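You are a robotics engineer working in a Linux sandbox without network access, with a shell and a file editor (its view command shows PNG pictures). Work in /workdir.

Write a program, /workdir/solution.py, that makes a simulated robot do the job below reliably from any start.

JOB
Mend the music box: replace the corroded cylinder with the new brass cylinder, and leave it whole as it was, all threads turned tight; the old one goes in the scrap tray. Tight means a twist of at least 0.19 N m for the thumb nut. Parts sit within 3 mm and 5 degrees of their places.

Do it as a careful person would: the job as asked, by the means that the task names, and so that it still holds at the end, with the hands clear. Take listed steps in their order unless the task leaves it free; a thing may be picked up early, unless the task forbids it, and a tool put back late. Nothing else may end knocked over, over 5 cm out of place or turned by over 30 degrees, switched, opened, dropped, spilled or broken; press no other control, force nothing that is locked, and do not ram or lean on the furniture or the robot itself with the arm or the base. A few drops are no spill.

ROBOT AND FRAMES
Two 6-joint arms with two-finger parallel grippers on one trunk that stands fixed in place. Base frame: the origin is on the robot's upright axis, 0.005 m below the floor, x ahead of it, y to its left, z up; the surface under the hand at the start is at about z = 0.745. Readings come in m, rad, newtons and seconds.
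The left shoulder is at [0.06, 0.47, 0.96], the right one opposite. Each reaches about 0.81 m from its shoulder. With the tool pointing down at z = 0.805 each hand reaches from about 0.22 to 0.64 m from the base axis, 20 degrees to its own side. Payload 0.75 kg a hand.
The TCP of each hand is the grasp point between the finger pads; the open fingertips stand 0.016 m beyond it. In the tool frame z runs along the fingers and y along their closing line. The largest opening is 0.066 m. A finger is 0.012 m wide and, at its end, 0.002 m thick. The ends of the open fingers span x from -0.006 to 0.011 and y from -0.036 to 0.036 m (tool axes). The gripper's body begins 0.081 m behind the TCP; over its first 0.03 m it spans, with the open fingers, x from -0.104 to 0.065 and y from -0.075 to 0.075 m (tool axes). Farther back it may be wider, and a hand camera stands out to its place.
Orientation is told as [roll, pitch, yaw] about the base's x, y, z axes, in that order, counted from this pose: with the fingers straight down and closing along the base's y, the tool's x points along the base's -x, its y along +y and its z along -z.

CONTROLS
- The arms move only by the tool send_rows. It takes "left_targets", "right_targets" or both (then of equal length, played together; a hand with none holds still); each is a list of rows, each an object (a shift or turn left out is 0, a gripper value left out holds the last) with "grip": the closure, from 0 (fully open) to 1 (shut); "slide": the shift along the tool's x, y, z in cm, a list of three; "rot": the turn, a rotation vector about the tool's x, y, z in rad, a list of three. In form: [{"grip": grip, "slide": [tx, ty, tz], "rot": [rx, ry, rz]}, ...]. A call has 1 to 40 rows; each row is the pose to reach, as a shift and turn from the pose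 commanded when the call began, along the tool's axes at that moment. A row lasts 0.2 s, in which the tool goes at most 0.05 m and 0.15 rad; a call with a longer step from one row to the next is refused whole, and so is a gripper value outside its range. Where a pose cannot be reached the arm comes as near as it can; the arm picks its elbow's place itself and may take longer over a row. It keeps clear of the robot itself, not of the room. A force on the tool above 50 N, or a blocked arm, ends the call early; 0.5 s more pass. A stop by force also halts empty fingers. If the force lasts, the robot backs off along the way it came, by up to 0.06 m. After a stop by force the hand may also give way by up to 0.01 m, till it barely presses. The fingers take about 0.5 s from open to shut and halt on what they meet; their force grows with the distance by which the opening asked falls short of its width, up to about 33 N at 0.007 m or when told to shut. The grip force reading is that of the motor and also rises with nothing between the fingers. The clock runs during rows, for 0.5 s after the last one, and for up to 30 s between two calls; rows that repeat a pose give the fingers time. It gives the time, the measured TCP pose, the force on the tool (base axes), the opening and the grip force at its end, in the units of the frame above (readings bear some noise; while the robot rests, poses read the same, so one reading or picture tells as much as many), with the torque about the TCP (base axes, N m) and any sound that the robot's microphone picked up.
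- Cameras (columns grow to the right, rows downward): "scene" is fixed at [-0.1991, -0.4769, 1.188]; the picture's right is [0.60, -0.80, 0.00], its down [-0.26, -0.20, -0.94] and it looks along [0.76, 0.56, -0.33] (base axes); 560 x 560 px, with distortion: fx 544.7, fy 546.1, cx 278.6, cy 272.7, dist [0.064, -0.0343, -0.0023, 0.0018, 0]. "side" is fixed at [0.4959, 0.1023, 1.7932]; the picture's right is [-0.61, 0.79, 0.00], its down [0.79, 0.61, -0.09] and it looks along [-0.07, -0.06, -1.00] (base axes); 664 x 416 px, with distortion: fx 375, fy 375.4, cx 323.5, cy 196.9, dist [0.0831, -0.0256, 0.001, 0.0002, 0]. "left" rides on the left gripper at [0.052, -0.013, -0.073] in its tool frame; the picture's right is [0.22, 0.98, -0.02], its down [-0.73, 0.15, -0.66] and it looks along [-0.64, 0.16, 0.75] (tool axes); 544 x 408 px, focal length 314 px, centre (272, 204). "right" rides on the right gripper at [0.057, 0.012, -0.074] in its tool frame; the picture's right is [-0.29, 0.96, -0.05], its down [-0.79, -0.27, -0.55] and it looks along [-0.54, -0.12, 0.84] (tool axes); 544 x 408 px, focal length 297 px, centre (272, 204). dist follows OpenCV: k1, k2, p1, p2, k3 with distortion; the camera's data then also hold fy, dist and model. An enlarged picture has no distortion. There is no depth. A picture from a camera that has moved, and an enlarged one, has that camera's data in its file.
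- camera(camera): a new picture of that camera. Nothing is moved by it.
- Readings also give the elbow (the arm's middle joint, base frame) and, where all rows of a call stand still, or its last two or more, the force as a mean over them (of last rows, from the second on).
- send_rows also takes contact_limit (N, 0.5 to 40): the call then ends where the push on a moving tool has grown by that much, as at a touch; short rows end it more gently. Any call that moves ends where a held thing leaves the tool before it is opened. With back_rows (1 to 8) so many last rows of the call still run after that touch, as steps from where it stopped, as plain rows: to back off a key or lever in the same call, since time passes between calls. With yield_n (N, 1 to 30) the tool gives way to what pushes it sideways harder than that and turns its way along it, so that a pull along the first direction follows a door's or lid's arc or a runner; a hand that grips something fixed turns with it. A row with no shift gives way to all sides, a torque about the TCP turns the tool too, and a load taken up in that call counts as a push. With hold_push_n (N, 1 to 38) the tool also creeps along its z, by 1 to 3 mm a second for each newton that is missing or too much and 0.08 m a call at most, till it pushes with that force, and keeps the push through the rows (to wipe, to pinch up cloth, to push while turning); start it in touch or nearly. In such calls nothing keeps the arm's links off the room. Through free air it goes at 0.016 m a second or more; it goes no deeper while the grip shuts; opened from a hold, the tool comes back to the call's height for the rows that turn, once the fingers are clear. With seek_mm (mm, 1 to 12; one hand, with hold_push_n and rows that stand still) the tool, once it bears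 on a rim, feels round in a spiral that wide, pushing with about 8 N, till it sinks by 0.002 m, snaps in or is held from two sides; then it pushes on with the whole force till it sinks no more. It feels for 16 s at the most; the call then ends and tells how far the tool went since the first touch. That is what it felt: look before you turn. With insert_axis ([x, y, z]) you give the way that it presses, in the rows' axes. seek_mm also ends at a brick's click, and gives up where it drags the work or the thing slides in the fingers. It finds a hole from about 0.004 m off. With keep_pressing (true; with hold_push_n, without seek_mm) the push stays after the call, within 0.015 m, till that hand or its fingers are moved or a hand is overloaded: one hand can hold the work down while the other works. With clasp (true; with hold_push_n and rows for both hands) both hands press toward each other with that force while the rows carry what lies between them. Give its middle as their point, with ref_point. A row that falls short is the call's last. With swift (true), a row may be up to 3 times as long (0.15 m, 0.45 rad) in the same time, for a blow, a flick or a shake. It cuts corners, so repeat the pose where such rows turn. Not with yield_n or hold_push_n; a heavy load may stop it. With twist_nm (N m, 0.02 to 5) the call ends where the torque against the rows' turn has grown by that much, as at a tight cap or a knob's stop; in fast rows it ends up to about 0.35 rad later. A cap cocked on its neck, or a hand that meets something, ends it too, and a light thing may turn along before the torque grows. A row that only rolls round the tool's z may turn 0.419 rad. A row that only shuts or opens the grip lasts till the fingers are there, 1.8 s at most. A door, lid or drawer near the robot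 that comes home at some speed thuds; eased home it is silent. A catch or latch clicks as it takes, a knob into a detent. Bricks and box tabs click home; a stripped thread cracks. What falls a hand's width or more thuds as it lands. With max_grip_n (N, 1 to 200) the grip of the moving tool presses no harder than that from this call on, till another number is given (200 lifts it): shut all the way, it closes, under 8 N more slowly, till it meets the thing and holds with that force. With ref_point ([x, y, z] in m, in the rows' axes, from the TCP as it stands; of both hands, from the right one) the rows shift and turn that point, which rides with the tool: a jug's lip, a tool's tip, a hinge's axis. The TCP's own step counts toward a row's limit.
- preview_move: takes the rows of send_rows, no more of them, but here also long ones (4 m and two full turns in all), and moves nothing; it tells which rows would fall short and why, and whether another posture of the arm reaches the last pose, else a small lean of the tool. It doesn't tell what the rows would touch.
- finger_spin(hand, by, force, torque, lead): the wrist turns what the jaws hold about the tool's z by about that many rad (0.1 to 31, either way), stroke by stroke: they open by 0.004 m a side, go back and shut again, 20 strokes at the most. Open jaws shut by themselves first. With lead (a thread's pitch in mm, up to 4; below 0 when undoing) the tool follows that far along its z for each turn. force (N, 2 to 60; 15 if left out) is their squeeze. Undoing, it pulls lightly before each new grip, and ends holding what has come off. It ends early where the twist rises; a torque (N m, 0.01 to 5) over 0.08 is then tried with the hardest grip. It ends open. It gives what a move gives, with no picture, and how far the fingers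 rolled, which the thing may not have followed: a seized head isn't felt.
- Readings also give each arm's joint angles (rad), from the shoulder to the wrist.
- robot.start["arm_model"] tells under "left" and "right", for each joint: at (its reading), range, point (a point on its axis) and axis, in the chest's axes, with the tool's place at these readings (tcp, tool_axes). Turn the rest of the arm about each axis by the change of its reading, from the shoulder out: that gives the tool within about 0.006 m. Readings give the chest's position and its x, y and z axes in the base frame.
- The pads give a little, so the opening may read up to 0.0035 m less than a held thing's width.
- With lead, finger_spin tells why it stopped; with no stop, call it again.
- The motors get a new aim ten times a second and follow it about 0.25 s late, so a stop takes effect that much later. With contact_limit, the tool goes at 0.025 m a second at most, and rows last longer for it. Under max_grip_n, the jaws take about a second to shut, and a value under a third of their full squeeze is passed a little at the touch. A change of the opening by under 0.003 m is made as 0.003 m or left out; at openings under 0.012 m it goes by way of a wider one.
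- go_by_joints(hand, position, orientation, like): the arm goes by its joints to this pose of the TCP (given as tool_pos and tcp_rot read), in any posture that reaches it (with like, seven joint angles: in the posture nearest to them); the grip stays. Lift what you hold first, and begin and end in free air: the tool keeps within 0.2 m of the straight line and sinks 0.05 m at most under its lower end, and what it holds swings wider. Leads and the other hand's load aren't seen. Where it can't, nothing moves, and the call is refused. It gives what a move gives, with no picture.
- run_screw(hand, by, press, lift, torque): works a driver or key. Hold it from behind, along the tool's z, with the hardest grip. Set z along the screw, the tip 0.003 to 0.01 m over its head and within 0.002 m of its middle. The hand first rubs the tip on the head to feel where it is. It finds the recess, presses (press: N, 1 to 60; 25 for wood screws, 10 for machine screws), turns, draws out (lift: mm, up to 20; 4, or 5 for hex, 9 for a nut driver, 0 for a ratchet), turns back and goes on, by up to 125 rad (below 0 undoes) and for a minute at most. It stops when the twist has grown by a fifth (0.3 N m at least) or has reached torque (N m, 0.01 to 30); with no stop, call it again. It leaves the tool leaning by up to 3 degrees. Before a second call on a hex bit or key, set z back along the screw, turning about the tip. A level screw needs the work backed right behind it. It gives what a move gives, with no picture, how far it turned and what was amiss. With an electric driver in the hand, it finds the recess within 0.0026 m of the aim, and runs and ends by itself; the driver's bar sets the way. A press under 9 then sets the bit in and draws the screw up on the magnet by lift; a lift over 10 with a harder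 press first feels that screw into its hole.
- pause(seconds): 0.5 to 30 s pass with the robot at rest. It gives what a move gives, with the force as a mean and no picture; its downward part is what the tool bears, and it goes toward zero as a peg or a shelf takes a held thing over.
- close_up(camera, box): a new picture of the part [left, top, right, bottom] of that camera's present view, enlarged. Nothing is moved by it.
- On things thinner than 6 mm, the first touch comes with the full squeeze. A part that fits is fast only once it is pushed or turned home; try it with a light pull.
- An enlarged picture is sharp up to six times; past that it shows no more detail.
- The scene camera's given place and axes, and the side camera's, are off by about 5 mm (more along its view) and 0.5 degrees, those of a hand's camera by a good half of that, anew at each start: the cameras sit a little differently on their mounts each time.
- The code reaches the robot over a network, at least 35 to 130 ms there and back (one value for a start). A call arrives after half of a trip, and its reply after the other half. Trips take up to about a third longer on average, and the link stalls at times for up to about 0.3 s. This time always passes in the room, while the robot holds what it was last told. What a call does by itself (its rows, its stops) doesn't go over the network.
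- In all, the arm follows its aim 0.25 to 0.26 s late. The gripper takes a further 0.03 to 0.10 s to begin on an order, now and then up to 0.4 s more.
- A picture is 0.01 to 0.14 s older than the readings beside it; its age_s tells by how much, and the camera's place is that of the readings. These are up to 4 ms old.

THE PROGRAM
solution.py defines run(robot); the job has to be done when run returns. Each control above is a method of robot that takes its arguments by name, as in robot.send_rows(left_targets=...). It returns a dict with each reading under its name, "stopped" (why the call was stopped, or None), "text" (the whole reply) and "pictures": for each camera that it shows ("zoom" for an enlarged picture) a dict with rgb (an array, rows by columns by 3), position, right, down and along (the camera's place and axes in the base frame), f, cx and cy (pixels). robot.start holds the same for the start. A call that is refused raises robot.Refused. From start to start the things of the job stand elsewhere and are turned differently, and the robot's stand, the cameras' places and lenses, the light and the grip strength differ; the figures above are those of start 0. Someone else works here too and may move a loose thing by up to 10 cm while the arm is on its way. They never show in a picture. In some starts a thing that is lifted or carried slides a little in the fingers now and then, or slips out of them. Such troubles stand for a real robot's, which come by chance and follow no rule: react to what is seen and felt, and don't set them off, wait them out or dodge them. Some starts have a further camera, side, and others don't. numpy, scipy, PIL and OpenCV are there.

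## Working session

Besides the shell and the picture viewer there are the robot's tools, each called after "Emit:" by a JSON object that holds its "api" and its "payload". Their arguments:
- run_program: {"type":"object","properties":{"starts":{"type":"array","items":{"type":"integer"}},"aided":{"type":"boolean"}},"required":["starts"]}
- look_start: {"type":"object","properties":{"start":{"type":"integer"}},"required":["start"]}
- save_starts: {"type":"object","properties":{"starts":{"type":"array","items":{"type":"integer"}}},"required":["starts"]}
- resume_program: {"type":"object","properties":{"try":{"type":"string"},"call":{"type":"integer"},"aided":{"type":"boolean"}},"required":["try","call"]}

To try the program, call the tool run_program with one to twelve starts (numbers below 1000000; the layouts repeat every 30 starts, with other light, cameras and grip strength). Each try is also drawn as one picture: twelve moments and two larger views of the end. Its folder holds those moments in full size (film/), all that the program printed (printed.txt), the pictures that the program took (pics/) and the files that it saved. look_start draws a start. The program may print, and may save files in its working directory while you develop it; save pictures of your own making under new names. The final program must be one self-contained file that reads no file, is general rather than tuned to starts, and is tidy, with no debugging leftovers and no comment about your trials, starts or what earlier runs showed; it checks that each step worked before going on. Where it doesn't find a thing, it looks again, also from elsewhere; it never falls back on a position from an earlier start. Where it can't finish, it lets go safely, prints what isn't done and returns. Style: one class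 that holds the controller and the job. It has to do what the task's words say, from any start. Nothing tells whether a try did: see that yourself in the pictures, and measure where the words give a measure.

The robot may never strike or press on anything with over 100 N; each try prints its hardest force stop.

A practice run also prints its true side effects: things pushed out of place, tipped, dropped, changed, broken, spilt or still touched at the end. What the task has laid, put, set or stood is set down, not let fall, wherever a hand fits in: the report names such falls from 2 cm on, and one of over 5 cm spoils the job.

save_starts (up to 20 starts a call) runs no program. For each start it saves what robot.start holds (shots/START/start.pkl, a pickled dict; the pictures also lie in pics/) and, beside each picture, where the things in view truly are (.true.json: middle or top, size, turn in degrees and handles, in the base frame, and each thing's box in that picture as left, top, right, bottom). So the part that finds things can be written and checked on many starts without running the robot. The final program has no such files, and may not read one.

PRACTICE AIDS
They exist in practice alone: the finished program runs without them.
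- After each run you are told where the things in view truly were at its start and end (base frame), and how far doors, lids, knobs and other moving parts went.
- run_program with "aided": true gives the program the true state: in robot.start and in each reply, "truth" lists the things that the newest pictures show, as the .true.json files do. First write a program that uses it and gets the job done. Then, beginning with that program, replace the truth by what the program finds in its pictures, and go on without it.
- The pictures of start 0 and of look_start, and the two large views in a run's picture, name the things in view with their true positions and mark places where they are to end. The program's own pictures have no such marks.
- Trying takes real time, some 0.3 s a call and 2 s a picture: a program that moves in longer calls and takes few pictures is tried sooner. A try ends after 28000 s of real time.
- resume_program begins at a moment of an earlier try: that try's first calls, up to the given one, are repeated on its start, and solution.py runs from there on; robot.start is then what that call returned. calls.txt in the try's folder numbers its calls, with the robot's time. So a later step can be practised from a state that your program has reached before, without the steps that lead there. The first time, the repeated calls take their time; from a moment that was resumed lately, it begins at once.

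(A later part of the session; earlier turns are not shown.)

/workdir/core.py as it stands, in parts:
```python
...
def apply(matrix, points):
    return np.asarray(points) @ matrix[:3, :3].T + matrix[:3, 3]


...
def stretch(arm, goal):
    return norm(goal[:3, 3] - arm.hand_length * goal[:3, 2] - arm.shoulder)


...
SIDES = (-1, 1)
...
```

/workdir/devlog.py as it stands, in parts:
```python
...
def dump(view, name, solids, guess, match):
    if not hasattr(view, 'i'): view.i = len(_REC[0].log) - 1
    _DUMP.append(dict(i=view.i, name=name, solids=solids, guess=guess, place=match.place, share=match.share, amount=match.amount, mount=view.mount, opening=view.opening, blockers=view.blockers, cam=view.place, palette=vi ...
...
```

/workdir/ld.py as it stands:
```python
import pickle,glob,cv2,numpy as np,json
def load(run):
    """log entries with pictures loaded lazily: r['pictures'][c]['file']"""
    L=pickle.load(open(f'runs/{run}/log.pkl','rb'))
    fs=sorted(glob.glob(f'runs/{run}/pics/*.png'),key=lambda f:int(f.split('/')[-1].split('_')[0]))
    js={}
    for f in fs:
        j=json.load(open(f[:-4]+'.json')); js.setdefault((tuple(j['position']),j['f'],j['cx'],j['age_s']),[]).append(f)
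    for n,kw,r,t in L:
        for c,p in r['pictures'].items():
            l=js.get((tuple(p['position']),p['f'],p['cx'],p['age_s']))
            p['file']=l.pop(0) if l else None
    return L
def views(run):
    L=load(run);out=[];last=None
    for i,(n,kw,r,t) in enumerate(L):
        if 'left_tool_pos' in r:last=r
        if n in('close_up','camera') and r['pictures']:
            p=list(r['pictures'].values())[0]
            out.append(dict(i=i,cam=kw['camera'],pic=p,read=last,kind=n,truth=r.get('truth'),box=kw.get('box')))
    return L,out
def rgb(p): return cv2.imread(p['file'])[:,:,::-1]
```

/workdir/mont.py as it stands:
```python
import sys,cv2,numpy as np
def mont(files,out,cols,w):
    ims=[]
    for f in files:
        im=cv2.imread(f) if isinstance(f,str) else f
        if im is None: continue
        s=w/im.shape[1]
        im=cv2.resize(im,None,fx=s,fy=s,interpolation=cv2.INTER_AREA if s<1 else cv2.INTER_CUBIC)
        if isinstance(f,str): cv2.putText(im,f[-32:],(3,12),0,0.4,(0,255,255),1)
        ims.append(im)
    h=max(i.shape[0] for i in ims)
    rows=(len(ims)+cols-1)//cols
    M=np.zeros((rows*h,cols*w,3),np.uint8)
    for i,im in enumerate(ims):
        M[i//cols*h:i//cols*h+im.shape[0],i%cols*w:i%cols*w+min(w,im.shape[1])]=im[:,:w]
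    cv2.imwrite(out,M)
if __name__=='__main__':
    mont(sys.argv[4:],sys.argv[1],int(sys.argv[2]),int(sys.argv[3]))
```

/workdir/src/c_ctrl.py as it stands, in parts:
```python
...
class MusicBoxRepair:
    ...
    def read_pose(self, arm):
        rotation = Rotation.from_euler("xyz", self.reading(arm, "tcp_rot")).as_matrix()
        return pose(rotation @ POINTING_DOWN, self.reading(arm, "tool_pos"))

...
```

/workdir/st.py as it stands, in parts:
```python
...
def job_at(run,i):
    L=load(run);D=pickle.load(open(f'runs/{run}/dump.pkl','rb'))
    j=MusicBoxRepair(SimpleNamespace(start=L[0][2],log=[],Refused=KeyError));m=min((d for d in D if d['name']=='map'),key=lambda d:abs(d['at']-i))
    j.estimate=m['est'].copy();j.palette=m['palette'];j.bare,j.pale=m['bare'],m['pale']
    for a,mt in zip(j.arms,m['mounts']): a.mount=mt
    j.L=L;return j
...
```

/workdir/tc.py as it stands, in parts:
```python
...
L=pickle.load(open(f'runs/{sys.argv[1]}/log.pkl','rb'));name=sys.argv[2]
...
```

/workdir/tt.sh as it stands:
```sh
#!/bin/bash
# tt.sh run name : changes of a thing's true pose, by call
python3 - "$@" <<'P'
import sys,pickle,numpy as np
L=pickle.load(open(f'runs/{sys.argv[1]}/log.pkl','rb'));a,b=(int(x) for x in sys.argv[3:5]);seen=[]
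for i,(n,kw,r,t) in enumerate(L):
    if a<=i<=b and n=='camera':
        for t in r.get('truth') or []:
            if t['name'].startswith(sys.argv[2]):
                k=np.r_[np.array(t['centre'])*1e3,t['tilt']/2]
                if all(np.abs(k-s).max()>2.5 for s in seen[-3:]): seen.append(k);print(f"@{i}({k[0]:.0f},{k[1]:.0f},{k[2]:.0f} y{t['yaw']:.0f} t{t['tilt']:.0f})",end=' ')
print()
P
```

Emit:
{"api": "run_program", "payload": {"starts": [181,182,183,185,186,188,189,190,192,194,197,199], "aided": true}}

```text
start 181: the program ran to its end; ended at 2238 s after 1421 calls; force stops 0; side effects: none; picture: runs/023_start181/film.png
truly, at the start (base frame, m): music box middle [0.39, -0.132, 0.777], turned -105.0 degrees; brass cylinder middle [0.33, -0.38, 0.766], turned -94.0 degrees; bearing bridge middle [0.408, -0.137, 0.815], turned -105.0 degrees; thumb nut middle [0.436, -0.068, 0.819], turned 46.0 degrees; thumb nut middle [0.397, -0.211, 0.819], turned -23.0 degrees; corroded cylinder middle [0.39, -0.132, 0.8], turned -105.0 degrees; scrap top [0.402, 0.121, 0.734], turned -107.0 degrees; cylinder holder middle [0.33, -0.38, 0.751], turned -94.0 degrees; scrap tray middle [0.402, 0.121, 0.744], turned -107.0 degrees; music box leaflet middle [0.674, -0.068, 0.863], turned -87.0 degrees
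truly, at the end (base frame, m): music box middle [0.387, -0.134, 0.777], turned -106.0 degrees; brass cylinder middle [0.387, -0.134, 0.8], turned -106.0 degrees; bearing bridge middle [0.406, -0.139, 0.815], turned -106.0 degrees; thumb nut middle [0.435, -0.071, 0.819], turned 133.0 degrees; thumb nut middle [0.394, -0.213, 0.819], turned -139.0 degrees; corroded cylinder middle [0.403, 0.119, 0.75], turned -107.0 degrees; scrap top [0.402, 0.121, 0.734], turned -107.0 degrees; cylinder holder middle [0.33, -0.38, 0.751], turned -94.0 degrees
truly, parts that move: lantern crank turns from 0 (shut) to 360 (open) degrees: -0 at the start, -0 to -0 on the way, -0 at the end; lantern switch turns from 0 (shut) to 24 (open) degrees: -0 at the start, -0 to -0 on the way, -0 at the end
!  tight 0.36
!  tight 0.39
real 2647 s, cpu 151 s, rss 200 MB

start 182: the program ran to its end; ended at 2783 s after 1621 calls; force stops 0; side effects: none; picture: runs/023_start182/film.png
truly, at the start (base frame, m): music box middle [0.364, -0.039, 0.795], turned -103.0 degrees; brass cylinder middle [0.355, -0.296, 0.784], turned -98.0 degrees; bearing bridge middle [0.383, -0.043, 0.833], turned -103.0 degrees; thumb nut middle [0.409, 0.027, 0.837], turned -103.0 degrees; thumb nut middle [0.375, -0.118, 0.839], turned -149.0 degrees; corroded cylinder middle [0.364, -0.039, 0.819], turned -103.0 degrees; scrap top [0.419, 0.24, 0.752], turned -99.0 degrees; scrap tray middle [0.419, 0.24, 0.761], turned -99.0 degrees; cylinder holder middle [0.355, -0.296, 0.769], turned -98.0 degrees; music box leaflet middle [0.758, 0.163, 0.881], turned -106.0 degrees
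truly, at the end (base frame, m): music box middle [0.362, -0.038, 0.795], turned -103.0 degrees; brass cylinder middle [0.363, -0.037, 0.819], turned -103.0 degrees; bearing bridge middle [0.381, -0.042, 0.833], turned -103.0 degrees; thumb nut middle [0.406, 0.029, 0.837], turned -150.0 degrees; thumb nut middle [0.373, -0.117, 0.837], turned -163.0 degrees; corroded cylinder middle [0.415, 0.238, 0.767], turned -100.0 degrees; scrap top [0.419, 0.24, 0.752], turned -99.0 degrees; lantern crank middle [0.415, -0.674, 0.764], turned to -0.0 degrees (shut 0.0, open 360.0); cylinder holder middle [0.352, -0.297, 0.769], turned -98.0 degrees; scrap tray middle [0.419, 0.24, 0.761], turned -99.0 degrees
truly, parts that move: lantern crank turns from 0 (shut) to 360 (open) degrees: -0 at the start, -0 to -0 on the way, -0 at the end
Trouble: the bridge isn't where it was
!  @ 695 put_in bridge
Trouble:  8 (right hand): the held thing left the tool; 
!  @ 715 put_in bridge
!  search bridge @ 720
!  make out bridg 6.05 [584.8 -298.5 746.8|2.8 0.7 46.5]
Trouble:  18 (right hand): the held thing left the tool; 
!  @ 758 put_in bridge
!  search bridge @ 763
!  make out bridg 4.98 [479.3 -221.1 759.8|-14.5 2.3 -13.6]
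Trouble:  12 (left hand): the held thing left the tool; 
!  @ 852 fasten left thumb nut
!  search left thumb nut @ 858
!  make out left  2.21 [561.0 336.3 742.9|0.1 -2.0 0.0]
!  tight 0.34
!  tight 0.35
real 3190 s, cpu 289 s, rss 212 MB

start 183: the program ran to its end; ended at 2463 s after 1535 calls; force stops 0; side effects: none; picture: runs/023_start183/film.png
truly, at the start (base frame, m): music box middle [0.412, -0.003, 0.777], turned -97.0 degrees; brass cylinder middle [0.4, -0.248, 0.767], turned 91.0 degrees; bearing bridge middle [0.429, -0.006, 0.81], turned -97.0 degrees; thumb nut middle [0.445, 0.059, 0.814], turned -97.0 degrees; thumb nut middle [0.429, -0.072, 0.815], turned -116.0 degrees; corroded cylinder middle [0.412, -0.003, 0.797], turned -97.0 degrees; scrap top [0.433, 0.304, 0.739], turned -81.0 degrees; cylinder holder middle [0.4, -0.248, 0.753], turned -89.0 degrees; scrap tray middle [0.433, 0.304, 0.749], turned -81.0 degrees
truly, at the end (base frame, m): music box middle [0.407, -0.004, 0.777], turned -100.0 degrees; brass cylinder middle [0.408, -0.004, 0.797], turned 80.0 degrees; bearing bridge middle [0.424, -0.007, 0.81], turned -100.0 degrees; thumb nut middle [0.443, 0.057, 0.814], turned -131.0 degrees; thumb nut middle [0.421, -0.074, 0.814], turned 124.0 degrees; corroded cylinder middle [0.433, 0.302, 0.753], turned -81.0 degrees; scrap top [0.433, 0.304, 0.739], turned -81.0 degrees; lantern crank middle [0.454, -0.706, 0.764], turned to -0.0 degrees (shut 0.0, open 360.0); scrap tray middle [0.433, 0.304, 0.749], turned -81.0 degrees; cylinder holder middle [0.398, -0.248, 0.753], turned -89.0 degrees
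truly, parts that move: lantern crank turns from 0 (shut) to 360 (open) degrees: -0 at the start, -0 to -0 on the way, -0 at the end; lantern switch turns from 0 (shut) to 24 (open) degrees: -0 at the start, -0 to -0 on the way, -0 at the end
!  tight 0.35
!  tight 0.28
real 2920 s, cpu 147 s, rss 205 MB

start 185: the program ran to its end; ended at 2666 s after 1648 calls; force stops 0; side effects: none; picture: runs/023_start185/film.png
truly, at the start (base frame, m): music box middle [0.408, -0.18, 0.779], turned -150.0 degrees; brass cylinder middle [0.396, -0.471, 0.768], turned -108.0 degrees; bearing bridge middle [0.418, -0.196, 0.815], turned -150.0 degrees; thumb nut middle [0.484, -0.167, 0.821], turned 62.0 degrees; thumb nut middle [0.36, -0.24, 0.821], turned 67.0 degrees; corroded cylinder middle [0.408, -0.18, 0.801], turned -150.0 degrees; scrap top [0.53, 0.084, 0.738], turned -89.0 degrees; cylinder holder middle [0.396, -0.471, 0.754], turned -108.0 degrees; scrap tray middle [0.53, 0.084, 0.748], turned -89.0 degrees
truly, at the end (base frame, m): music box middle [0.405, -0.185, 0.779], turned -150.0 degrees; brass cylinder middle [0.404, -0.185, 0.801], turned -150.0 degrees; bearing bridge middle [0.414, -0.2, 0.815], turned -150.0 degrees; thumb nut middle [0.481, -0.173, 0.819], turned -39.0 degrees; thumb nut middle [0.356, -0.244, 0.819], turned -121.0 degrees; corroded cylinder middle [0.537, 0.082, 0.753], turned -89.0 degrees; scrap top [0.531, 0.083, 0.738], turned -89.0 degrees; cylinder holder middle [0.395, -0.471, 0.754], turned -108.0 degrees
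truly, parts that move: lantern crank turns from 0 (shut) to 360 (open) degrees: -0 at the start, -0 to -0 on the way, -0 at the end; lantern switch turns from 0 (shut) to 24 (open) degrees: -0 at the start, -0 to -0 on the way, -0 at the end
Trouble:  10 (right hand): the held thing left the tool; 
!  @ 491 take_off right thumb nut
!  search right thumb nut @ 496
!  make out right 2.45 [356.0 -241.6 816.4|1.6 -0.8 0.0]
Trouble:  11 (right hand): the held thing left the tool; 
!  @ 819 put_in bridge
!  search bridge @ 825
!  make out bridg 6.71 [561.0 -436.1 733.5|-0.3 -0.2 94.0]
!  tight 0.39
!  tight 0.30
real 3081 s, cpu 235 s, rss 199 MB

start 186: the program ran to its end; ended at 2609 s after 1591 calls; force stops 1, the hardest at 50 N; side effects: none; picture: runs/023_start186/film.png
truly, at the start (base frame, m): music box middle [0.428, 0.026, 0.781], turned -74.0 degrees; brass cylinder middle [0.436, -0.226, 0.771], turned -105.0 degrees; bearing bridge middle [0.445, 0.03, 0.815], turned -74.0 degrees; thumb nut middle [0.434, 0.096, 0.819], turned -1.0 degrees; thumb nut middle [0.471, -0.031, 0.819], turned 41.0 degrees; corroded cylinder middle [0.428, 0.026, 0.802], turned -74.0 degrees; scrap top [0.438, 0.311, 0.743], turned -112.0 degrees; cylinder holder middle [0.436, -0.226, 0.758], turned -105.0 degrees; scrap tray middle [0.438, 0.311, 0.753], turned -112.0 degrees
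truly, at the end (base frame, m): music box middle [0.404, 0.0, 0.781], turned -78.0 degrees; brass cylinder middle [0.404, 0.001, 0.802], turned -78.0 degrees; bearing bridge middle [0.422, 0.004, 0.815], turned -78.0 degrees; thumb nut middle [0.415, 0.07, 0.818], turned 93.0 degrees; thumb nut middle [0.443, -0.059, 0.818], turned -135.0 degrees; corroded cylinder middle [0.43, 0.311, 0.757], turned -112.0 degrees; scrap top [0.438, 0.311, 0.743], turned -112.0 degrees; scrap tray middle [0.438, 0.311, 0.753], turned -112.0 degrees; lantern crank middle [0.61, -0.614, 0.759], turned to -0.0 degrees (shut 0.0, open 360.0); cylinder holder middle [0.435, -0.226, 0.758], turned -105.0 degrees
truly, parts that move: lantern crank turns from 0 (shut) to 360 (open) degrees: -0 at the start, -0 to -0 on the way, -0 at the end; lantern switch turns from 0 (shut) to 24 (open) degrees: -0 at the start, -0 to -0 on the way, -0 at the end
Trouble:  11 (right hand): the force on the tool passed its limit at 50 N (the readings are from after the stop); 
!  @ 747 put_in brass cylinder
Trouble: the music box isn't where it was
!  @ 756 put_in brass cylinder
!  tight 0.35
!  tight 0.29
real 3015 s, cpu 179 s, rss 201 MB

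start 188: the program ran to its end; ended at 2431 s after 1456 calls; force stops 0; side effects: none; picture: runs/023_start188/film.png
truly, at the start (base frame, m): music box middle [0.376, -0.057, 0.774], turned -45.0 degrees; brass cylinder middle [0.501, -0.266, 0.764], turned 93.0 degrees; bearing bridge middle [0.389, -0.044, 0.808], turned -45.0 degrees; thumb nut middle [0.347, 0.008, 0.812], turned -45.0 degrees; thumb nut middle [0.442, -0.085, 0.813], turned -38.0 degrees; corroded cylinder middle [0.376, -0.057, 0.795], turned -45.0 degrees; scrap top [0.378, 0.253, 0.736], turned -80.0 degrees; cylinder holder middle [0.501, -0.266, 0.75], turned -87.0 degrees; scrap tray middle [0.378, 0.253, 0.746], turned -80.0 degrees
truly, at the end (base frame, m): music box middle [0.375, -0.058, 0.774], turned -46.0 degrees; brass cylinder middle [0.374, -0.058, 0.795], turned 134.0 degrees; bearing bridge middle [0.388, -0.046, 0.808], turned -46.0 degrees; thumb nut middle [0.347, 0.008, 0.812], turned 164.0 degrees; thumb nut middle [0.439, -0.088, 0.812], turned 63.0 degrees; corroded cylinder middle [0.377, 0.249, 0.75], turned -80.0 degrees; scrap tray middle [0.378, 0.253, 0.746], turned -80.0 degrees; cylinder holder middle [0.501, -0.266, 0.75], turned -87.0 degrees
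truly, parts that move: lantern crank turns from 0 (shut) to 360 (open) degrees: -0 at the start, -0 to -0 on the way, -0 at the end; lantern switch turns from 0 (shut) to 24 (open) degrees: -0 at the start, -0 to -0 on the way, -0 at the end
Trouble:  6 (left hand): the held thing left the tool; 
!  @ 289 take_off left thumb nut
!  search left thumb nut @ 294
!  make out left  3.12 [443.7 107.6 748.7|0.1 -179.9 0.9]
!  search left thumb nut @ 366
!  make out left  2.46 [470.7 373.8 741.0|81.9 60.0 -82.4]
!  tight 0.38
!  tight 0.36
real 2840 s, cpu 211 s, rss 199 MB

start 189: the program ran to its end; ended at 2458 s after 1479 calls; force stops 0; side effects: none; picture: runs/023_start189/film.png
truly, at the start (base frame, m): music box middle [0.471, -0.122, 0.791], turned -90.0 degrees; brass cylinder middle [0.324, -0.228, 0.78], turned -95.0 degrees; bearing bridge middle [0.49, -0.122, 0.829], turned -90.0 degrees; thumb nut middle [0.499, -0.047, 0.833], turned -90.0 degrees; thumb nut middle [0.499, -0.196, 0.833], turned -90.0 degrees; corroded cylinder middle [0.471, -0.122, 0.814], turned -90.0 degrees; scrap top [0.392, 0.245, 0.748], turned -87.0 degrees; scrap tray middle [0.392, 0.245, 0.758], turned -87.0 degrees; cylinder holder middle [0.324, -0.228, 0.764], turned -95.0 degrees; music box leaflet middle [0.698, 0.06, 0.877], turned -95.0 degrees
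truly, at the end (base frame, m): music box middle [0.463, -0.125, 0.791], turned -89.0 degrees; brass cylinder middle [0.463, -0.125, 0.814], turned -89.0 degrees; bearing bridge middle [0.483, -0.125, 0.829], turned -89.0 degrees; thumb nut middle [0.49, -0.051, 0.833], turned -55.0 degrees; thumb nut middle [0.493, -0.199, 0.833], turned 27.0 degrees; corroded cylinder middle [0.392, 0.242, 0.763], turned -87.0 degrees; scrap top [0.392, 0.245, 0.748], turned -87.0 degrees; lantern crank middle [0.483, -0.666, 0.77], turned to -0.0 degrees (shut 0.0, open 360.0); scrap tray middle [0.392, 0.245, 0.758], turned -87.0 degrees; cylinder holder middle [0.324, -0.228, 0.764], turned -95.0 degrees
truly, parts that move: lantern crank turns from 0 (shut) to 360 (open) degrees: -0 at the start, -0 to -0 on the way, -0 at the end; lantern switch turns from 0 (shut) to 24 (open) degrees: -0 at the start, -0 to -0 on the way, -0 at the end
!  search left thumb nut @ 356
!  make out left  1.87 [393.6 -310.4 743.6|1.6 -0.8 8.1]
Trouble:  11 (right hand): the held thing left the tool; 
!  @ 624 take_off bridge
!  search bridge @ 630
!  make out bridg 6.94 [538.5 -345.5 743.5|-0.7 0.3 13.6]
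!  tight 0.36
!  tight 0.34
real 2842 s, cpu 225 s, rss 200 MB

start 190: the program ran to its end; ended at 2592 s after 1573 calls; force stops 0; side effects: none; picture: runs/023_start190/film.png
truly, at the start (base frame, m): music box middle [0.443, -0.147, 0.791], turned -34.0 degrees; brass cylinder middle [0.403, -0.395, 0.779], turned -85.0 degrees; bearing bridge middle [0.454, -0.131, 0.83], turned -34.0 degrees; thumb nut middle [0.396, -0.081, 0.835], turned -1.0 degrees; thumb nut middle [0.522, -0.166, 0.835], turned 126.0 degrees; corroded cylinder middle [0.443, -0.147, 0.815], turned -34.0 degrees; scrap top [0.506, 0.089, 0.747], turned -114.0 degrees; scrap tray middle [0.506, 0.089, 0.757], turned -114.0 degrees; cylinder holder middle [0.403, -0.395, 0.764], turned -85.0 degrees
truly, at the end (base frame, m): music box middle [0.439, -0.15, 0.791], turned -32.0 degrees; brass cylinder middle [0.44, -0.151, 0.815], turned -31.0 degrees; bearing bridge middle [0.451, -0.133, 0.83], turned -31.0 degrees; thumb nut middle [0.39, -0.086, 0.834], turned 85.0 degrees; thumb nut middle [0.52, -0.166, 0.834], turned 156.0 degrees; corroded cylinder middle [0.505, 0.089, 0.763], turned 66.0 degrees; scrap top [0.506, 0.089, 0.747], turned -114.0 degrees; cylinder holder middle [0.401, -0.395, 0.764], turned -85.0 degrees
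truly, parts that move: lantern crank turns from 0 (shut) to 360 (open) degrees: -0 at the start, -0 to -0 on the way, -0 at the end; lantern switch turns from 0 (shut) to 24 (open) degrees: -0 at the start, -0 to -0 on the way, -0 at the end
Trouble:  3 (right hand): the held thing left the tool; 
!  @ 328 take_off left thumb nut
!  search left thumb nut @ 333
!  make out left  1.94 [334.2 -191.4 743.4|1.7 -0.7 0.0]
!  tight 0.36
!  tight 0.39
real 3056 s, cpu 180 s, rss 224 MB

start 192: the program ran to its end; ended at 2393 s after 1468 calls; force stops 0; side effects: none; picture: runs/023_start192/film.png
truly, at the start (base frame, m): music box middle [0.506, 0.147, 0.773], turned -14.0 degrees; brass cylinder middle [0.547, -0.14, 0.763], turned -81.0 degrees; bearing bridge middle [0.51, 0.163, 0.807], turned -14.0 degrees; thumb nut middle [0.448, 0.187, 0.811], turned -177.0 degrees; thumb nut middle [0.577, 0.155, 0.811], turned -14.0 degrees; corroded cylinder middle [0.506, 0.147, 0.794], turned -14.0 degrees; scrap top [0.473, 0.388, 0.736], turned -97.0 degrees; scrap tray middle [0.473, 0.388, 0.746], turned -97.0 degrees; cylinder holder middle [0.547, -0.14, 0.75], turned -81.0 degrees; music box leaflet middle [0.762, 0.367, 0.864], turned -76.0 degrees
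truly, at the end (base frame, m): music box middle [0.501, 0.168, 0.773], turned -2.0 degrees; brass cylinder middle [0.502, 0.168, 0.794], turned -2.0 degrees; bearing bridge middle [0.502, 0.186, 0.807], turned -2.0 degrees; thumb nut middle [0.436, 0.196, 0.811], turned -12.0 degrees; thumb nut middle [0.568, 0.191, 0.811], turned 131.0 degrees; corroded cylinder middle [0.472, 0.387, 0.75], turned -97.0 degrees; scrap tray middle [0.473, 0.388, 0.746], turned -97.0 degrees
truly, parts that move: lantern crank turns from 0 (shut) to 360 (open) degrees: -0 at the start, -0 to -0 on the way, -0 at the end
!  tight 0.43
!  tight 0.36
real 2661 s, cpu 146 s, rss 200 MB

start 194: the program ran to its end; ended at 2694 s after 1757 calls; force stops 0; side effects: none; picture: runs/023_start194/film.png
truly, at the start (base frame, m): music box middle [0.48, -0.104, 0.778], turned -84.0 degrees; brass cylinder middle [0.418, -0.345, 0.766], turned -89.0 degrees; bearing bridge middle [0.499, -0.102, 0.814], turned -84.0 degrees; thumb nut middle [0.5, -0.029, 0.819], turned -113.0 degrees; thumb nut middle [0.515, -0.173, 0.818], turned -84.0 degrees; corroded cylinder middle [0.48, -0.104, 0.8], turned -84.0 degrees; scrap top [0.578, 0.181, 0.736], turned -99.0 degrees; cylinder holder middle [0.418, -0.345, 0.752], turned -89.0 degrees; scrap tray middle [0.578, 0.181, 0.746], turned -99.0 degrees
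truly, at the end (base frame, m): music box middle [0.461, -0.115, 0.778], turned -82.0 degrees; brass cylinder middle [0.46, -0.114, 0.8], turned -82.0 degrees; bearing bridge middle [0.479, -0.112, 0.814], turned -82.0 degrees; thumb nut middle [0.478, -0.04, 0.818], turned -132.0 degrees; thumb nut middle [0.497, -0.182, 0.818], turned -65.0 degrees; corroded cylinder middle [0.576, 0.179, 0.751], turned -99.0 degrees; scrap top [0.578, 0.181, 0.736], turned -99.0 degrees; cylinder holder middle [0.415, -0.345, 0.752], turned -89.0 degrees
truly, parts that move: lantern crank turns from 0 (shut) to 360 (open) degrees: -0 at the start, -0 to -0 on the way, -0 at the end; lantern switch turns from 0 (shut) to 24 (open) degrees: -0 at the start, -0 to -0 on the way, -0 at the end
!  tight 0.32
!  tight 0.30
real 3136 s, cpu 158 s, rss 206 MB

start 197: the program ran to its end; ended at 2250 s after 1461 calls; force stops 0; side effects: none; picture: runs/023_start197/film.png
truly, at the start (base frame, m): music box middle [0.465, -0.079, 0.789], turned -78.0 degrees; brass cylinder middle [0.458, -0.349, 0.778], turned -77.0 degrees; bearing bridge middle [0.484, -0.075, 0.828], turned -78.0 degrees; thumb nut middle [0.477, 0.001, 0.832], turned -78.0 degrees; thumb nut middle [0.508, -0.148, 0.832], turned 0.0 degrees; corroded cylinder middle [0.465, -0.079, 0.813], turned -78.0 degrees; scrap top [0.462, 0.218, 0.745], turned -109.0 degrees; scrap tray middle [0.462, 0.218, 0.755], turned -109.0 degrees; cylinder holder middle [0.458, -0.349, 0.762], turned -77.0 degrees
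truly, at the end (base frame, m): music box middle [0.461, -0.08, 0.789], turned -78.0 degrees; brass cylinder middle [0.461, -0.079, 0.813], turned -78.0 degrees; bearing bridge middle [0.481, -0.076, 0.828], turned -78.0 degrees; thumb nut middle [0.473, 0.0, 0.832], turned -48.0 degrees; thumb nut middle [0.505, -0.148, 0.832], turned 37.0 degrees; corroded cylinder middle [0.465, 0.217, 0.761], turned -109.0 degrees; scrap top [0.462, 0.218, 0.745], turned -109.0 degrees; cylinder holder middle [0.458, -0.349, 0.762], turned -77.0 degrees; lantern crank middle [0.597, -0.675, 0.765], turned to -0.0 degrees (shut 0.0, open 360.0); scrap tray middle [0.462, 0.218, 0.755], turned -109.0 degrees
truly, parts that move: lantern crank turns from 0 (shut) to 360 (open) degrees: -0 at the start, -0 to -0 on the way, -0 at the end; lantern switch turns from 0 (shut) to 24 (open) degrees: -0 at the start, -0 to -0 on the way, -0 at the end
!  tight 0.40
!  tight 0.33
real 2746 s, cpu 152 s, rss 234 MB

start 199: the program ran to its end; ended at 2508 s after 1487 calls; force stops 0; side effects: none; picture: runs/023_start199/film.png
truly, at the start (base frame, m): music box middle [0.398, 0.133, 0.793], turned -61.0 degrees; brass cylinder middle [0.474, -0.137, 0.782], turned -62.0 degrees; bearing bridge middle [0.415, 0.142, 0.83], turned -61.0 degrees; thumb nut middle [0.387, 0.21, 0.835], turned 47.0 degrees; thumb nut middle [0.458, 0.082, 0.836], turned 122.0 degrees; corroded cylinder middle [0.399, 0.133, 0.816], turned -61.0 degrees; scrap top [0.291, 0.391, 0.75], turned -89.0 degrees; scrap tray middle [0.291, 0.391, 0.76], turned -89.0 degrees; cylinder holder middle [0.474, -0.137, 0.767], turned -62.0 degrees; music box leaflet middle [0.678, 0.433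, 0.879], turned -72.0 degrees
truly, at the end (base frame, m): music box middle [0.394, 0.138, 0.793], turned -60.0 degrees; brass cylinder middle [0.394, 0.137, 0.816], turned -60.0 degrees; bearing bridge middle [0.411, 0.147, 0.83], turned -60.0 degrees; thumb nut middle [0.381, 0.215, 0.834], turned 162.0 degrees; thumb nut middle [0.455, 0.088, 0.834], turned -131.0 degrees; corroded cylinder middle [0.282, 0.388, 0.766], turned -89.0 degrees; scrap top [0.292, 0.391, 0.75], turned -89.0 degrees; scrap tray middle [0.292, 0.391, 0.76], turned -89.0 degrees; music box leaflet middle [0.678, 0.433, 0.879], turned -72.0 degrees
truly, parts that move: lantern crank turns from 0 (shut) to 360 (open) degrees: -0 at the start, -0 to -0 on the way, -0 at the end
!  tight 0.38
Trouble: something is in the way of the left hand
!  @ 1199 fasten right thumb nut
!  tight 0.37
real 2893 s, cpu 153 s, rss 202 MB
```

```bash
cd /workdir; cp -r src src_023; g=runs/023_start186/out.txt; grep -n -B22 -A22 "^Trouble: stopped.*force" $g | grep -v "\^\^\|^[0-9]*-    [a-z]\|Runtime\|Traceback" | cut -c1-210 | sed 's/File.*line//' | head -40; cat tc.py | head -20
```

```text
428-   see brass cylinder q 0.63 n 60 [-1.7 -0.2 3.6|-0.0 2.1 -0.6]
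429-fit brass cylinder
430-   T music(422,17,781 y-79 t0) brass(422,15,830 y-79 t8) beari(564,258,749 y67 t0) thumb(361,174,749 y47 t0) thumb(534,-276,749 y-139 t0) corro(430,311,757 y-112 t9)
431-   learn right q 0.71 n 175 [0.3 -0.3 -1.0|0.9 -0.6 0.1] chi 2.3 [ 0.4243  0.0174  0.7405 -1.3743  0.9258] 
432-   see brass cylinder q 0.59 n 46 [0.2 0.9 -1.2|0.0 -3.2 -0.6]
433-   T music(422,17,781 y-79 t0) brass(420,15,810 y-78 t6) beari(564,258,749 y67 t0) thumb(361,174,749 y47 t0) thumb(534,-276,749 y-139 t0) corro(430,311,757 y-112 t9)
434-   learn right q 0.69 n 181 [-0.2 0.6 -1.4|0.3 -0.3 0.2] chi 2.1 [ 0.4245  0.0177  0.7403 -1.3725  0.9256] 
435-   see brass cylinder q 0.55 n 42 [-0.2 -0.1 -0.3|0.0 -0.7 0.1]
436-   settle 6 [0.9 1.7 2.3|1.2 -0.1 0.3] -> [-0.2 -0.3 0.0|0.5 -0.6 -0.1]
437-      lower [0.3 0.3 -10.6|0.4 -0.6 -0.0] held 0.0 [ 0.9  0.7 -0.8]
438-      lower [-0.3 0.2 -9.9|0.3 -0.5 0.1] held 1.7 [1.8 2.5 0.6]
439-      lower [-0.5 0.6 -7.5|0.3 -0.5 0.3] held 0.0 [ 0.  -0.5  0.5]
440-      lower [-0.8 0.5 -6.4|0.2 -0.4 0.2] held 1.4 [-0.2 -0.5  2.8]
441-      lower [-1.4 -0.7 -5.5|-0.1 -0.1 -0.2] held 3.0 [0.6 0.7 3.1]
442-      lower [-1.0 -1.0 -5.1|-0.2 -0.1 -0.0] held 5.1 [3.2 2.4 5.7]
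443-      lower [-1.0 -0.8 -4.1|-0.4 0.0 0.4] held 6.6 [5.3 5.4 6.7]
444-      lower [-1.0 -0.8 -4.1|-0.3 -0.1 0.5] held 9.1 [-2.2 -3.5  6. ]
445-   T music(422,17,781 y-79 t0) brass(422,17,803 y-79 t5) beari(564,258,749 y67 t0) thumb(361,174,749 y47 t0) thumb(534,-276,749 y-139 t0) corro(430,311,757 y-112 t9)
446-   learn right q 0.70 n 187 [0.1 0.4 -1.1|0.5 -0.3 0.2] chi 2.0 [ 0.4244  0.0178  0.7401 -1.3724  0.9255] 
447-   see brass cylinder q 0.58 n 40 [-0.1 -0.3 -0.6|0.0 -0.5 0.4]
448-   peck brass cylinder 0 [-0.6 0.9 1.8|-0.0 -0.1 -0.2]
449-   TEXT 746 ['stops so far: 1, the hardest at 50 N', 'stopped in row 11 (right hand): the force on the tool passed its limit at 50 N (the readings are from after the stop); the commanded pose is now the mea
450:Trouble: stopped in row 11 (right hand): the force on the tool passed its limit at 50 N (the readings are from after the stop); the commanded pose is now the measured one
451-!  @ 747 put_in brass cylinder
453-   1748, in achieve
456-   1205, in locate
459-   1146, in inspect
461-   1069, in overlook
464-   916, in fly
467-   873, in park
470-   911, in climb
"""tc.py run arm from to : per-call command/reading table"""
from core import *
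import pickle,sys
np.set_printoptions(precision=1,suppress=True,linewidth=200,sign=' ',floatmode='fixed')
F=lambda v,f='%5.1f':' '.join(f%x for x in v)
L=pickle.load(open(f'runs/{sys.argv[1]}/log.pkl','rb'));name=sys.argv[2]
j=MusicBoxRepair(SimpleNamespace(start=L[0][2]));a=getattr(j,name);p0=None
for i,(n,kw,r,t) in enumerate(L):
    if name+'_tool_pos' not in r: continue
    j.readings=r;rows=kw.get(name+'_targets') or [];w={}
    if n=='go_by_joints' and kw['hand']==name:a.command=pose(POINTING_DOWN,kw['position'])
    if rows:
        w=rows[-1];a.command=a.command@pose(turn(w.get('rot',[0,0,0])),np.array(w.get('slide',[0,0,0]))/100)
        if r['stopped'] or 'out of reach' in r['text']:a.command=j.read_pose(a)
    if int(sys.argv[3])<=i<int(sys.argv[4]):
        P=j.read_pose(a);p0=P[:3,3] if p0 is None else p0
        q=j.reading(a,'joint angles')[JOINTS]
        print('%3d %2d rz%5.2f w%4.1f'%(i,len(rows),w.get('rot',[0]*3)[2],r[name+'_gripper_width']*1e3),'pos',F((P[:3,3]-p0)*1e3),'cmd',F((a.command[:3,3]-p0)*1e3),'lag',F((inverse(a,a.command)-q)*1e3,'%3.0f'),'f',F(r[name+'_contact_force']),'tz%5.2f'%r[name+'_wrist_torque'][2],r['stopped'] or '')
```

```bash
cd /workdir && export OMP_NUM_THREADS=1 OPENBLAS_NUM_THREADS=1 && python3 tc.py 023_start186 right 738 752 | cut -c1-170; grep "^plan" runs/023_start186/out.txt; python3 - <<'P'
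from st import *
j=job_at('023_start186',740)
for i in range(741,749):
    n,kw,r,t=j.L[i]
    if n=='send_rows':
        j.readings=r;print(i,r['t'],r['right_tool_pos'],r['right_tcp_rot'],r['right_joint angles'],'%.3f'%stretch(j.right,j.read_pose(j.right)),r['right_wrist_torque'])
print([np.round(w['slide'],1).tolist() for w in j.L[746][1]['right_targets']])
print([i for i in range(700,760) if j.L[i][0]=='camera'])
P
```

```text
738  2 rz 0.01 w27.0 pos   0.0   0.0   0.0 cmd   0.2   0.3   2.1 lag   1  -8  10  -3 -11   4 f   3.2   2.4   5.7 tz 0.00 
739  2 rz-0.00 w27.0 pos   0.1  -0.3  -1.0 cmd  -0.7  -0.3  -0.2 lag   1  -5   4  -1   0  -7 f   5.3   5.4   6.7 tz-0.03 
740  2 rz-0.00 w27.0 pos   0.1  -0.3  -1.0 cmd  -0.4  -0.7  -2.5 lag   1  -2   8  -5  -5  -8 f  -2.2  -3.5   6.0 tz-0.05 
741  1 rz 0.01 w27.0 pos   0.0  -0.3  -1.1 cmd   2.5   3.6   9.8 lag   1 -16  -4  -1  -3  -0 f  -8.3  -8.6  -2.5 tz-0.05 
743  1 rz 0.00 w27.0 pos   0.0  -0.3  -1.0 cmd   2.3   3.5   9.8 lag   1 -16  -2  -1  -4   0 f  -9.4  -9.2  -1.5 tz-0.10 
744  1 rz 0.00 w42.6 pos   3.9  -1.1  -0.2 cmd   2.3   3.5   9.8 lag   6 -16  -1   3   1  -4 f   4.0   2.9   0.2 tz-0.01 
745  8 rz-0.00 w42.8 pos  -1.7  -7.2   2.0 cmd   7.9   4.3  56.4 lag  -2 -80 -25   4   8   3 f   7.9   7.5 -18.3 tz-0.06 
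746 11 rz-0.00 w42.8 pos  -5.6 -11.8  42.8 cmd  -5.6 -11.8  42.8 lag  -0  -0  -2  -2   2   1 f   2.8   2.2   1.5 tz 0.03 stopped in row 11 (right hand): the force on the 
747  0 rz 0.00 w42.8 pos  -5.6 -11.7  42.8 cmd  -5.6 -11.8  42.8 lag  -0  -0  -2  -2   2   1 f  -4.1  -4.3  -0.5 tz-0.04 
748  0 rz 0.00 w42.8 pos  -5.6 -11.7  42.8 cmd  -5.6 -11.8  42.8 lag  -0  -0  -2  -2   2   1 f  -4.5  -4.2  -0.1 tz-0.01 
749  1 rz 0.00 w58.9 pos  -5.3 -10.7  44.2 cmd  -5.6 -11.8  42.8 lag  -0  -0   4  -4   1   3 f   5.6   6.1   1.6 tz 0.03 
750 10 rz 0.00 w58.9 pos  -6.8 -22.4  84.5 cmd  -2.6 -20.8 102.1 lag  -2 -16 -28  -8  17   7 f   0.4   1.6  -5.5 tz-0.02 
751  0 rz 0.00 w58.9 pos -96.2 -507.6 243.2 cmd -98.9 -507.7 247.4 lag  -1 -19   2  -3   0  -4 f   7.1  -1.3   1.9 tz-0.01 
plan corroded cylinder ["2.8 ['left a0 w27 spin -180 lean -0.2']"]
plan brass cylinder ["6.2 ['right a19 w27 spin 0 lean -0.2']"]
plan bridge ["3.7 ['left a0 w8 spin -180 lean -0.3']"]
plan left thumb nut ["1.1 ['left a0 w23 spin 0 lean 0.2']"]
plan right thumb nut ["1.4 ['right a0 w23 spin 0 lean 0.2']"]
741 1402.9 [0.4287, -0.0125, 0.8114] [0.087, 0.249, -1.342] [0.841, 0.852, 0.0, 1.089, 0.182, 0.991, 2.11] 0.546 [0.4, -0.26, -0.05]
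743 1404.0 [0.4287, -0.0125, 0.8115] [0.086, 0.248, -1.342] [0.841, 0.852, 0.0, 1.087, 0.182, 0.993, 2.11] 0.547 [0.23, -0.16, -0.1]
744 1405.4 [0.4326, -0.0133, 0.8123] [0.095, 0.249, -1.347] [0.836, 0.852, 0.0, 1.086, 0.178, 0.988, 2.114] 0.547 [-0.01, -0.04, -0.01]
745 1407.6 [0.427, -0.0194, 0.8145] [0.056, 0.213, -1.351] [0.84, 0.853, 0.0, 1.07, 0.162, 1.054, 2.126] 0.549 [0.28, -0.37, -0.06]
746 1410.7 [0.4231, -0.024, 0.8553] [-0.017, 0.157, -1.358] [0.84, 0.852, 0.0, 0.922, 0.145, 1.292, 2.161] 0.567 [-0.07, 0.17, 0.03]
747 1411.5 [0.4231, -0.0239, 0.8553] [-0.017, 0.157, -1.358] [0.84, 0.852, 0.0, 0.922, 0.145, 1.292, 2.161] 0.567 [0.13, -0.07, -0.04]
[[-1.2, -0.8, 2.2], [-1.1, -0.8, 1.7], [-0.9, -0.7, 0.9], [-0.6, -0.6, -0.2], [-0.3, -0.5, -1.4], [0.1, -0.3, -2.8], [0.4, -0.2, -4.1], [0.7, -0.1, -5.1], [0.9, -0.1, -5.9], [1.0, -0.0, -6.4], [1.1, 0.0, -6.7]]
[703, 707, 712, 714, 720, 724, 726, 742, 755]
```

```bash
cd /workdir && export OMP_NUM_THREADS=1 OPENBLAS_NUM_THREADS=1 && ls runs/023_start186/film; python3 - <<'P'
from st import *
j=job_at('023_start186',740)
for i in [*range(721,752)]:
    n,kw,r,t=j.L[i]
    if n!='camera' and (i<728 or i>746 or i%3==0):
        print(i,r['t'],r['right_tool_pos'],r['right_joint angles'],r['right_elbow'],r['right_contact_force'])
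P
python3 ov.py 023_start186 v/a.png 2 700 742 755; ./tt.sh 023_start186 "music box" 0 1600 | tr ' ' '\n' | grep "@" | grep ",78[0-9]" | tr '\n' ' '
```

```text
00_0s.png
01_50s.png
02_136s.png
03_238s.png
04_372s.png
05_569s.png
06_919s.png
07_1131s.png
08_1396s.png
09_1738s.png
10_2138s.png
11_2609s.png
721 1379.1 [0.4284, -0.2539, 0.9061] [0.443, 0.274, 0.0, 1.749, 0.218, 1.044, 2.173] [0.1852, -0.4109, 1.233] [0.9, 0.6, -7.2]
722 1382.5 [0.426, -0.0134, 0.9067] [0.864, 0.787, 0.0, 0.874, 0.094, 1.323, 2.19] [0.2249, -0.2761, 1.1299] [-10.9, -13.2, -3.0]
723 1384.6 [0.428, -0.0138, 0.8408] [0.86, 0.848, 0.0, 0.981, 0.103, 1.155, 2.178] [0.2322, -0.2701, 1.1141] [1.1, 1.8, 1.8]
725 1387.4 [0.4267, -0.0149, 0.8197] [0.846, 0.843, 0.0, 1.072, 0.157, 1.038, 2.128] [0.235, -0.273, 1.1149] [9.8, 11.9, -4.7]
727 1388.6 [0.426, -0.0133, 0.8198] [0.845, 0.843, 0.0, 1.075, 0.175, 1.033, 2.115] [0.235, -0.273, 1.1149] [6.1, 8.2, -5.1]
729 1390.6 [0.4265, -0.0136, 0.8221] [0.843, 0.843, 0.0, 1.065, 0.175, 1.047, 2.114] [0.235, -0.273, 1.1149] [-5.6, -6.1, -3.6]
732 1393.7 [0.4279, -0.0128, 0.8221] [0.841, 0.848, 0.0, 1.058, 0.176, 1.047, 2.11] [0.2362, -0.273, 1.1141] [-8.8, -10.8, -1.5]
735 1396.7 [0.4282, -0.0138, 0.8149] [0.841, 0.852, 0.0, 1.075, 0.176, 1.021, 2.11] [0.237, -0.2729, 1.1129] [0.0, -0.5, 0.5]
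738 1400.0 [0.4287, -0.0122, 0.8125] [0.841, 0.853, 0.0, 1.08, 0.18, 1.004, 2.101] [0.2369, -0.272, 1.1121] [3.2, 2.4, 5.7]
741 1402.9 [0.4287, -0.0125, 0.8114] [0.841, 0.852, 0.0, 1.089, 0.182, 0.991, 2.11] [0.2368, -0.272, 1.1131] [-8.3, -8.6, -2.5]
744 1405.4 [0.4326, -0.0133, 0.8123] [0.836, 0.852, 0.0, 1.086, 0.178, 0.988, 2.114] [0.2379, -0.2732, 1.1129] [4.0, 2.9, 0.2]
747 1411.5 [0.4231, -0.0239, 0.8553] [0.84, 0.852, 0.0, 0.922, 0.145, 1.292, 2.161] [0.2371, -0.2731, 1.113] [-4.1, -4.3, -0.5]
748 1412.3 [0.4231, -0.0239, 0.8553] [0.84, 0.852, 0.0, 0.922, 0.145, 1.292, 2.161] [0.2371, -0.2731, 1.113] [-4.5, -4.2, -0.1]
749 1413.9 [0.4234, -0.0229, 0.8567] [0.84, 0.852, 0.0, 0.916, 0.147, 1.293, 2.159] [0.2371, -0.2731, 1.113] [5.6, 6.1, 1.6]
750 1416.5 [0.4219, -0.0346, 0.897] [0.827, 0.805, 0.0, 0.867, 0.147, 1.422, 2.161] [0.234, -0.281, 1.125] [0.4, 1.6, -5.5]
751 1419.0 [0.3325, -0.5198, 1.0557] [-0.182, -0.26, 0.0, 1.864, 0.003, 1.555, -0.18] [0.041, -0.4659, 1.265] [7.1, -1.3, 1.9]
@6(428,26,781 @377(426,23,781 @444(424,20,781 @492(422,17,781 @755(404,-1,781 
```

View /workdir/v/a.png

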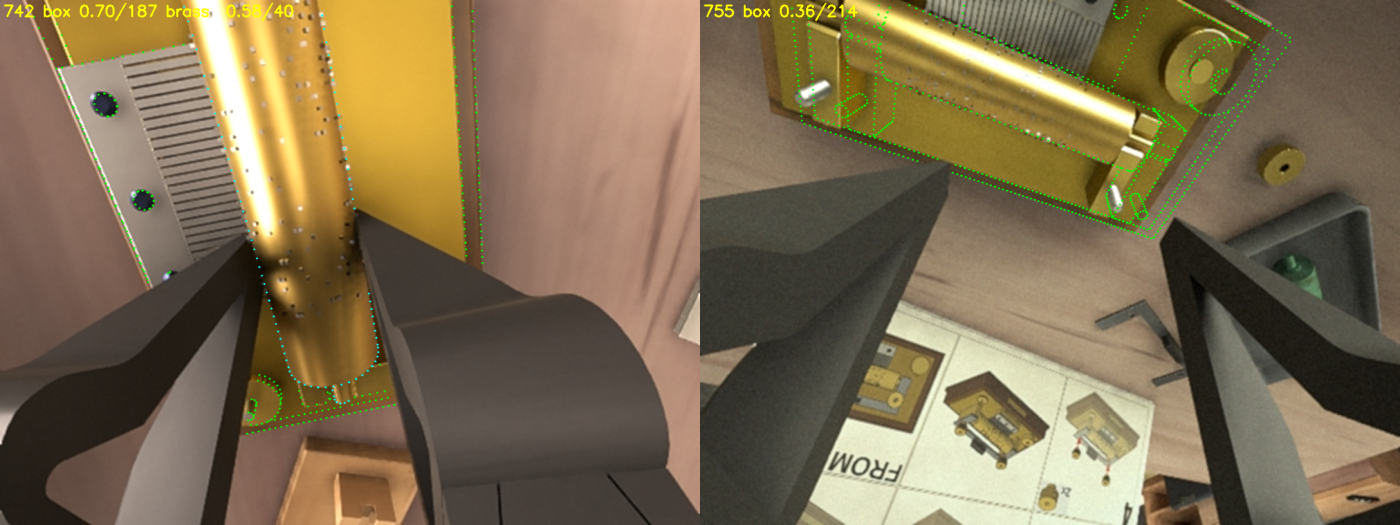

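```bash
cd /workdir && export OMP_NUM_THREADS=1 OPENBLAS_NUM_THREADS=1 && cat > q8.py <<'P'
"""fingertip height over the comb when the brass cylinder is seated; hand shift on opening"""
from core import *
import pickle,os,sys
for run in sorted(os.listdir('runs')):
    if run[:3] not in sys.argv[1:] or not os.path.exists(f'runs/{run}/dump.pkl'): continue
    D=pickle.load(open(f'runs/{run}/dump.pkl','rb'));L=pickle.load(open(f'runs/{run}/log.pkl','rb'))
    P=[(a,b) for a,b in zip(D,D[1:]) if a['name']=='box' and b['i']==a['i'] and b['name'].startswith('brass') and a['opening']<0.034]
    if not P: continue
    a,b=P[-1];k=a['solids'][0,3]/.1195;tips=np.array([[x,s*(a['opening']/2+.001),.0155] for x in(-.0014,.0086) for s in SIDES])
    t=apply(inv(a['mount']@a['place']),tips);t=t[t[:,1]<0];c=(inv(a['place'])@b['place'])[:3,3]
    arm=L[a['i']][1]['camera'];p=[np.array(L[a['i']+d][2][arm+'_tool_pos']) for d in(1,2,3)]
    print(run[9:],'comb %.1f depth %.1f seat %.1f'%((t[:,2].min()-.0595*k)*1e3,(c[2]-t[:,2].mean())*1e3,(c[2]-.067*k)*1e3),'shift %.1f'%(norm((p[1]-p[0])[:2])*1e3),end=' | ')
P
python3 q8.py 018 020 022 023
```

```text
101 comb 2.4 depth 4.3 seat -0.2 shift 0.4 | 103 comb 0.9 depth 5.8 seat 0.4 shift 0.4 | 104 comb 3.0 depth 4.0 seat -0.1 shift 0.2 | 105 comb 3.0 depth 5.7 seat 1.0 shift 0.3 | 106 comb 0.9 depth 5.7 seat -0.2 shift 0.4 | 107 comb 2.1 depth 5.7 seat 0.4 shift 0.1 | 108 comb 2.5 depth 5.3 seat 0.5 shift 0.0 | 120 comb 2.0 depth 4.0 seat -0.3 shift 0.2 | 94 comb 1.1 depth 4.9 seat -0.2 shift 0.3 | 95 comb 2.2 depth 5.3 seat 0.2 shift 0.2 | 97 comb 1.4 depth 4.7 seat 0.1 shift 0.1 | 122 comb 2.1 depth 6.7 seat 1.0 shift 0.2 | 123 comb 0.8 depth 4.8 seat -0.4 shift 0.0 | 124 comb 2.0 depth 4.4 seat 0.1 shift 1.1 | 128 comb 1.3 depth 5.8 seat 0.2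 shift 0.2 | 129 comb 3.6 depth 4.0 seat -0.2 shift 0.0 | 130 comb 4.3 depth 4.1 seat 0.4 shift 0.1 | 131 comb 1.3 depth 5.4 seat -0.2 shift 0.1 | 132 comb 2.2 depth 4.4 seat 0.2 shift 0.1 | 135 comb 2.2 depth 6.4 seat 0.9 shift 0.0 | 139 comb 1.9 depth 5.2 seat 0.3 shift 0.1 | 150 comb 2.0 depth 5.4 seat 0.9 shift 0.1 | 154 comb 0.7 depth 4.8 seat -0.8 shift 0.4 | 156 comb 0.8 depth 4.7 seat -0.4 shift 0.1 | 157 comb 2.9 depth 3.0 seat -0.2 shift 0.5 | 162 comb 3.2 depth 4.0 seat 0.3 shift 0.1 | 163 comb 2.8 depth 4.8 seat 0.4 shift 0.6 | 164 comb 2.4 depth 5.5 seat 0.3 shift 0.0 | 166 comb 1.9 depth 4.4 seat 0.0 shift 0.0 | 167 comb 1.5 depth 6.1 seat 0.2 shift 0.0 | 168 comb 3.1 depth 4.9 seat 0.7 shift 0.0 | 181 comb 1.8 depth 6.0 seat -0.0 shift 0.3 | 182 comb 2.3 depth 5.9 seat 0.4 shift 0.0 | 183 comb 2.2 depth 4.2 seat 0.4 shift 0.6 | 185 comb 3.2 depth 3.4 seat -0.7 shift 0.2 | 186 comb -0.5 depth 8.3 seat 2.0 shift 4.0 | 188 comb 1.7 depth 5.1 seat -0.1 shift 0.1 | 189 comb 4.2 depth 3.9 seat 0.3 shift 0.0 | 190 comb 4.1 depth 4.6 seat 0.6 shift 0.1 | 192 comb 1.7 depth 3.9 seat -1.1 shift 0.1 | 194 comb 1.2 depth 5.9 seat 0.0 shift 0.4 | 197 comb 1.6 depth 5.9 seat 0.0 shift 0.2 | 199 comb 3.8 depth 4.5 seat 0.6 shift 0.4 | 
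```

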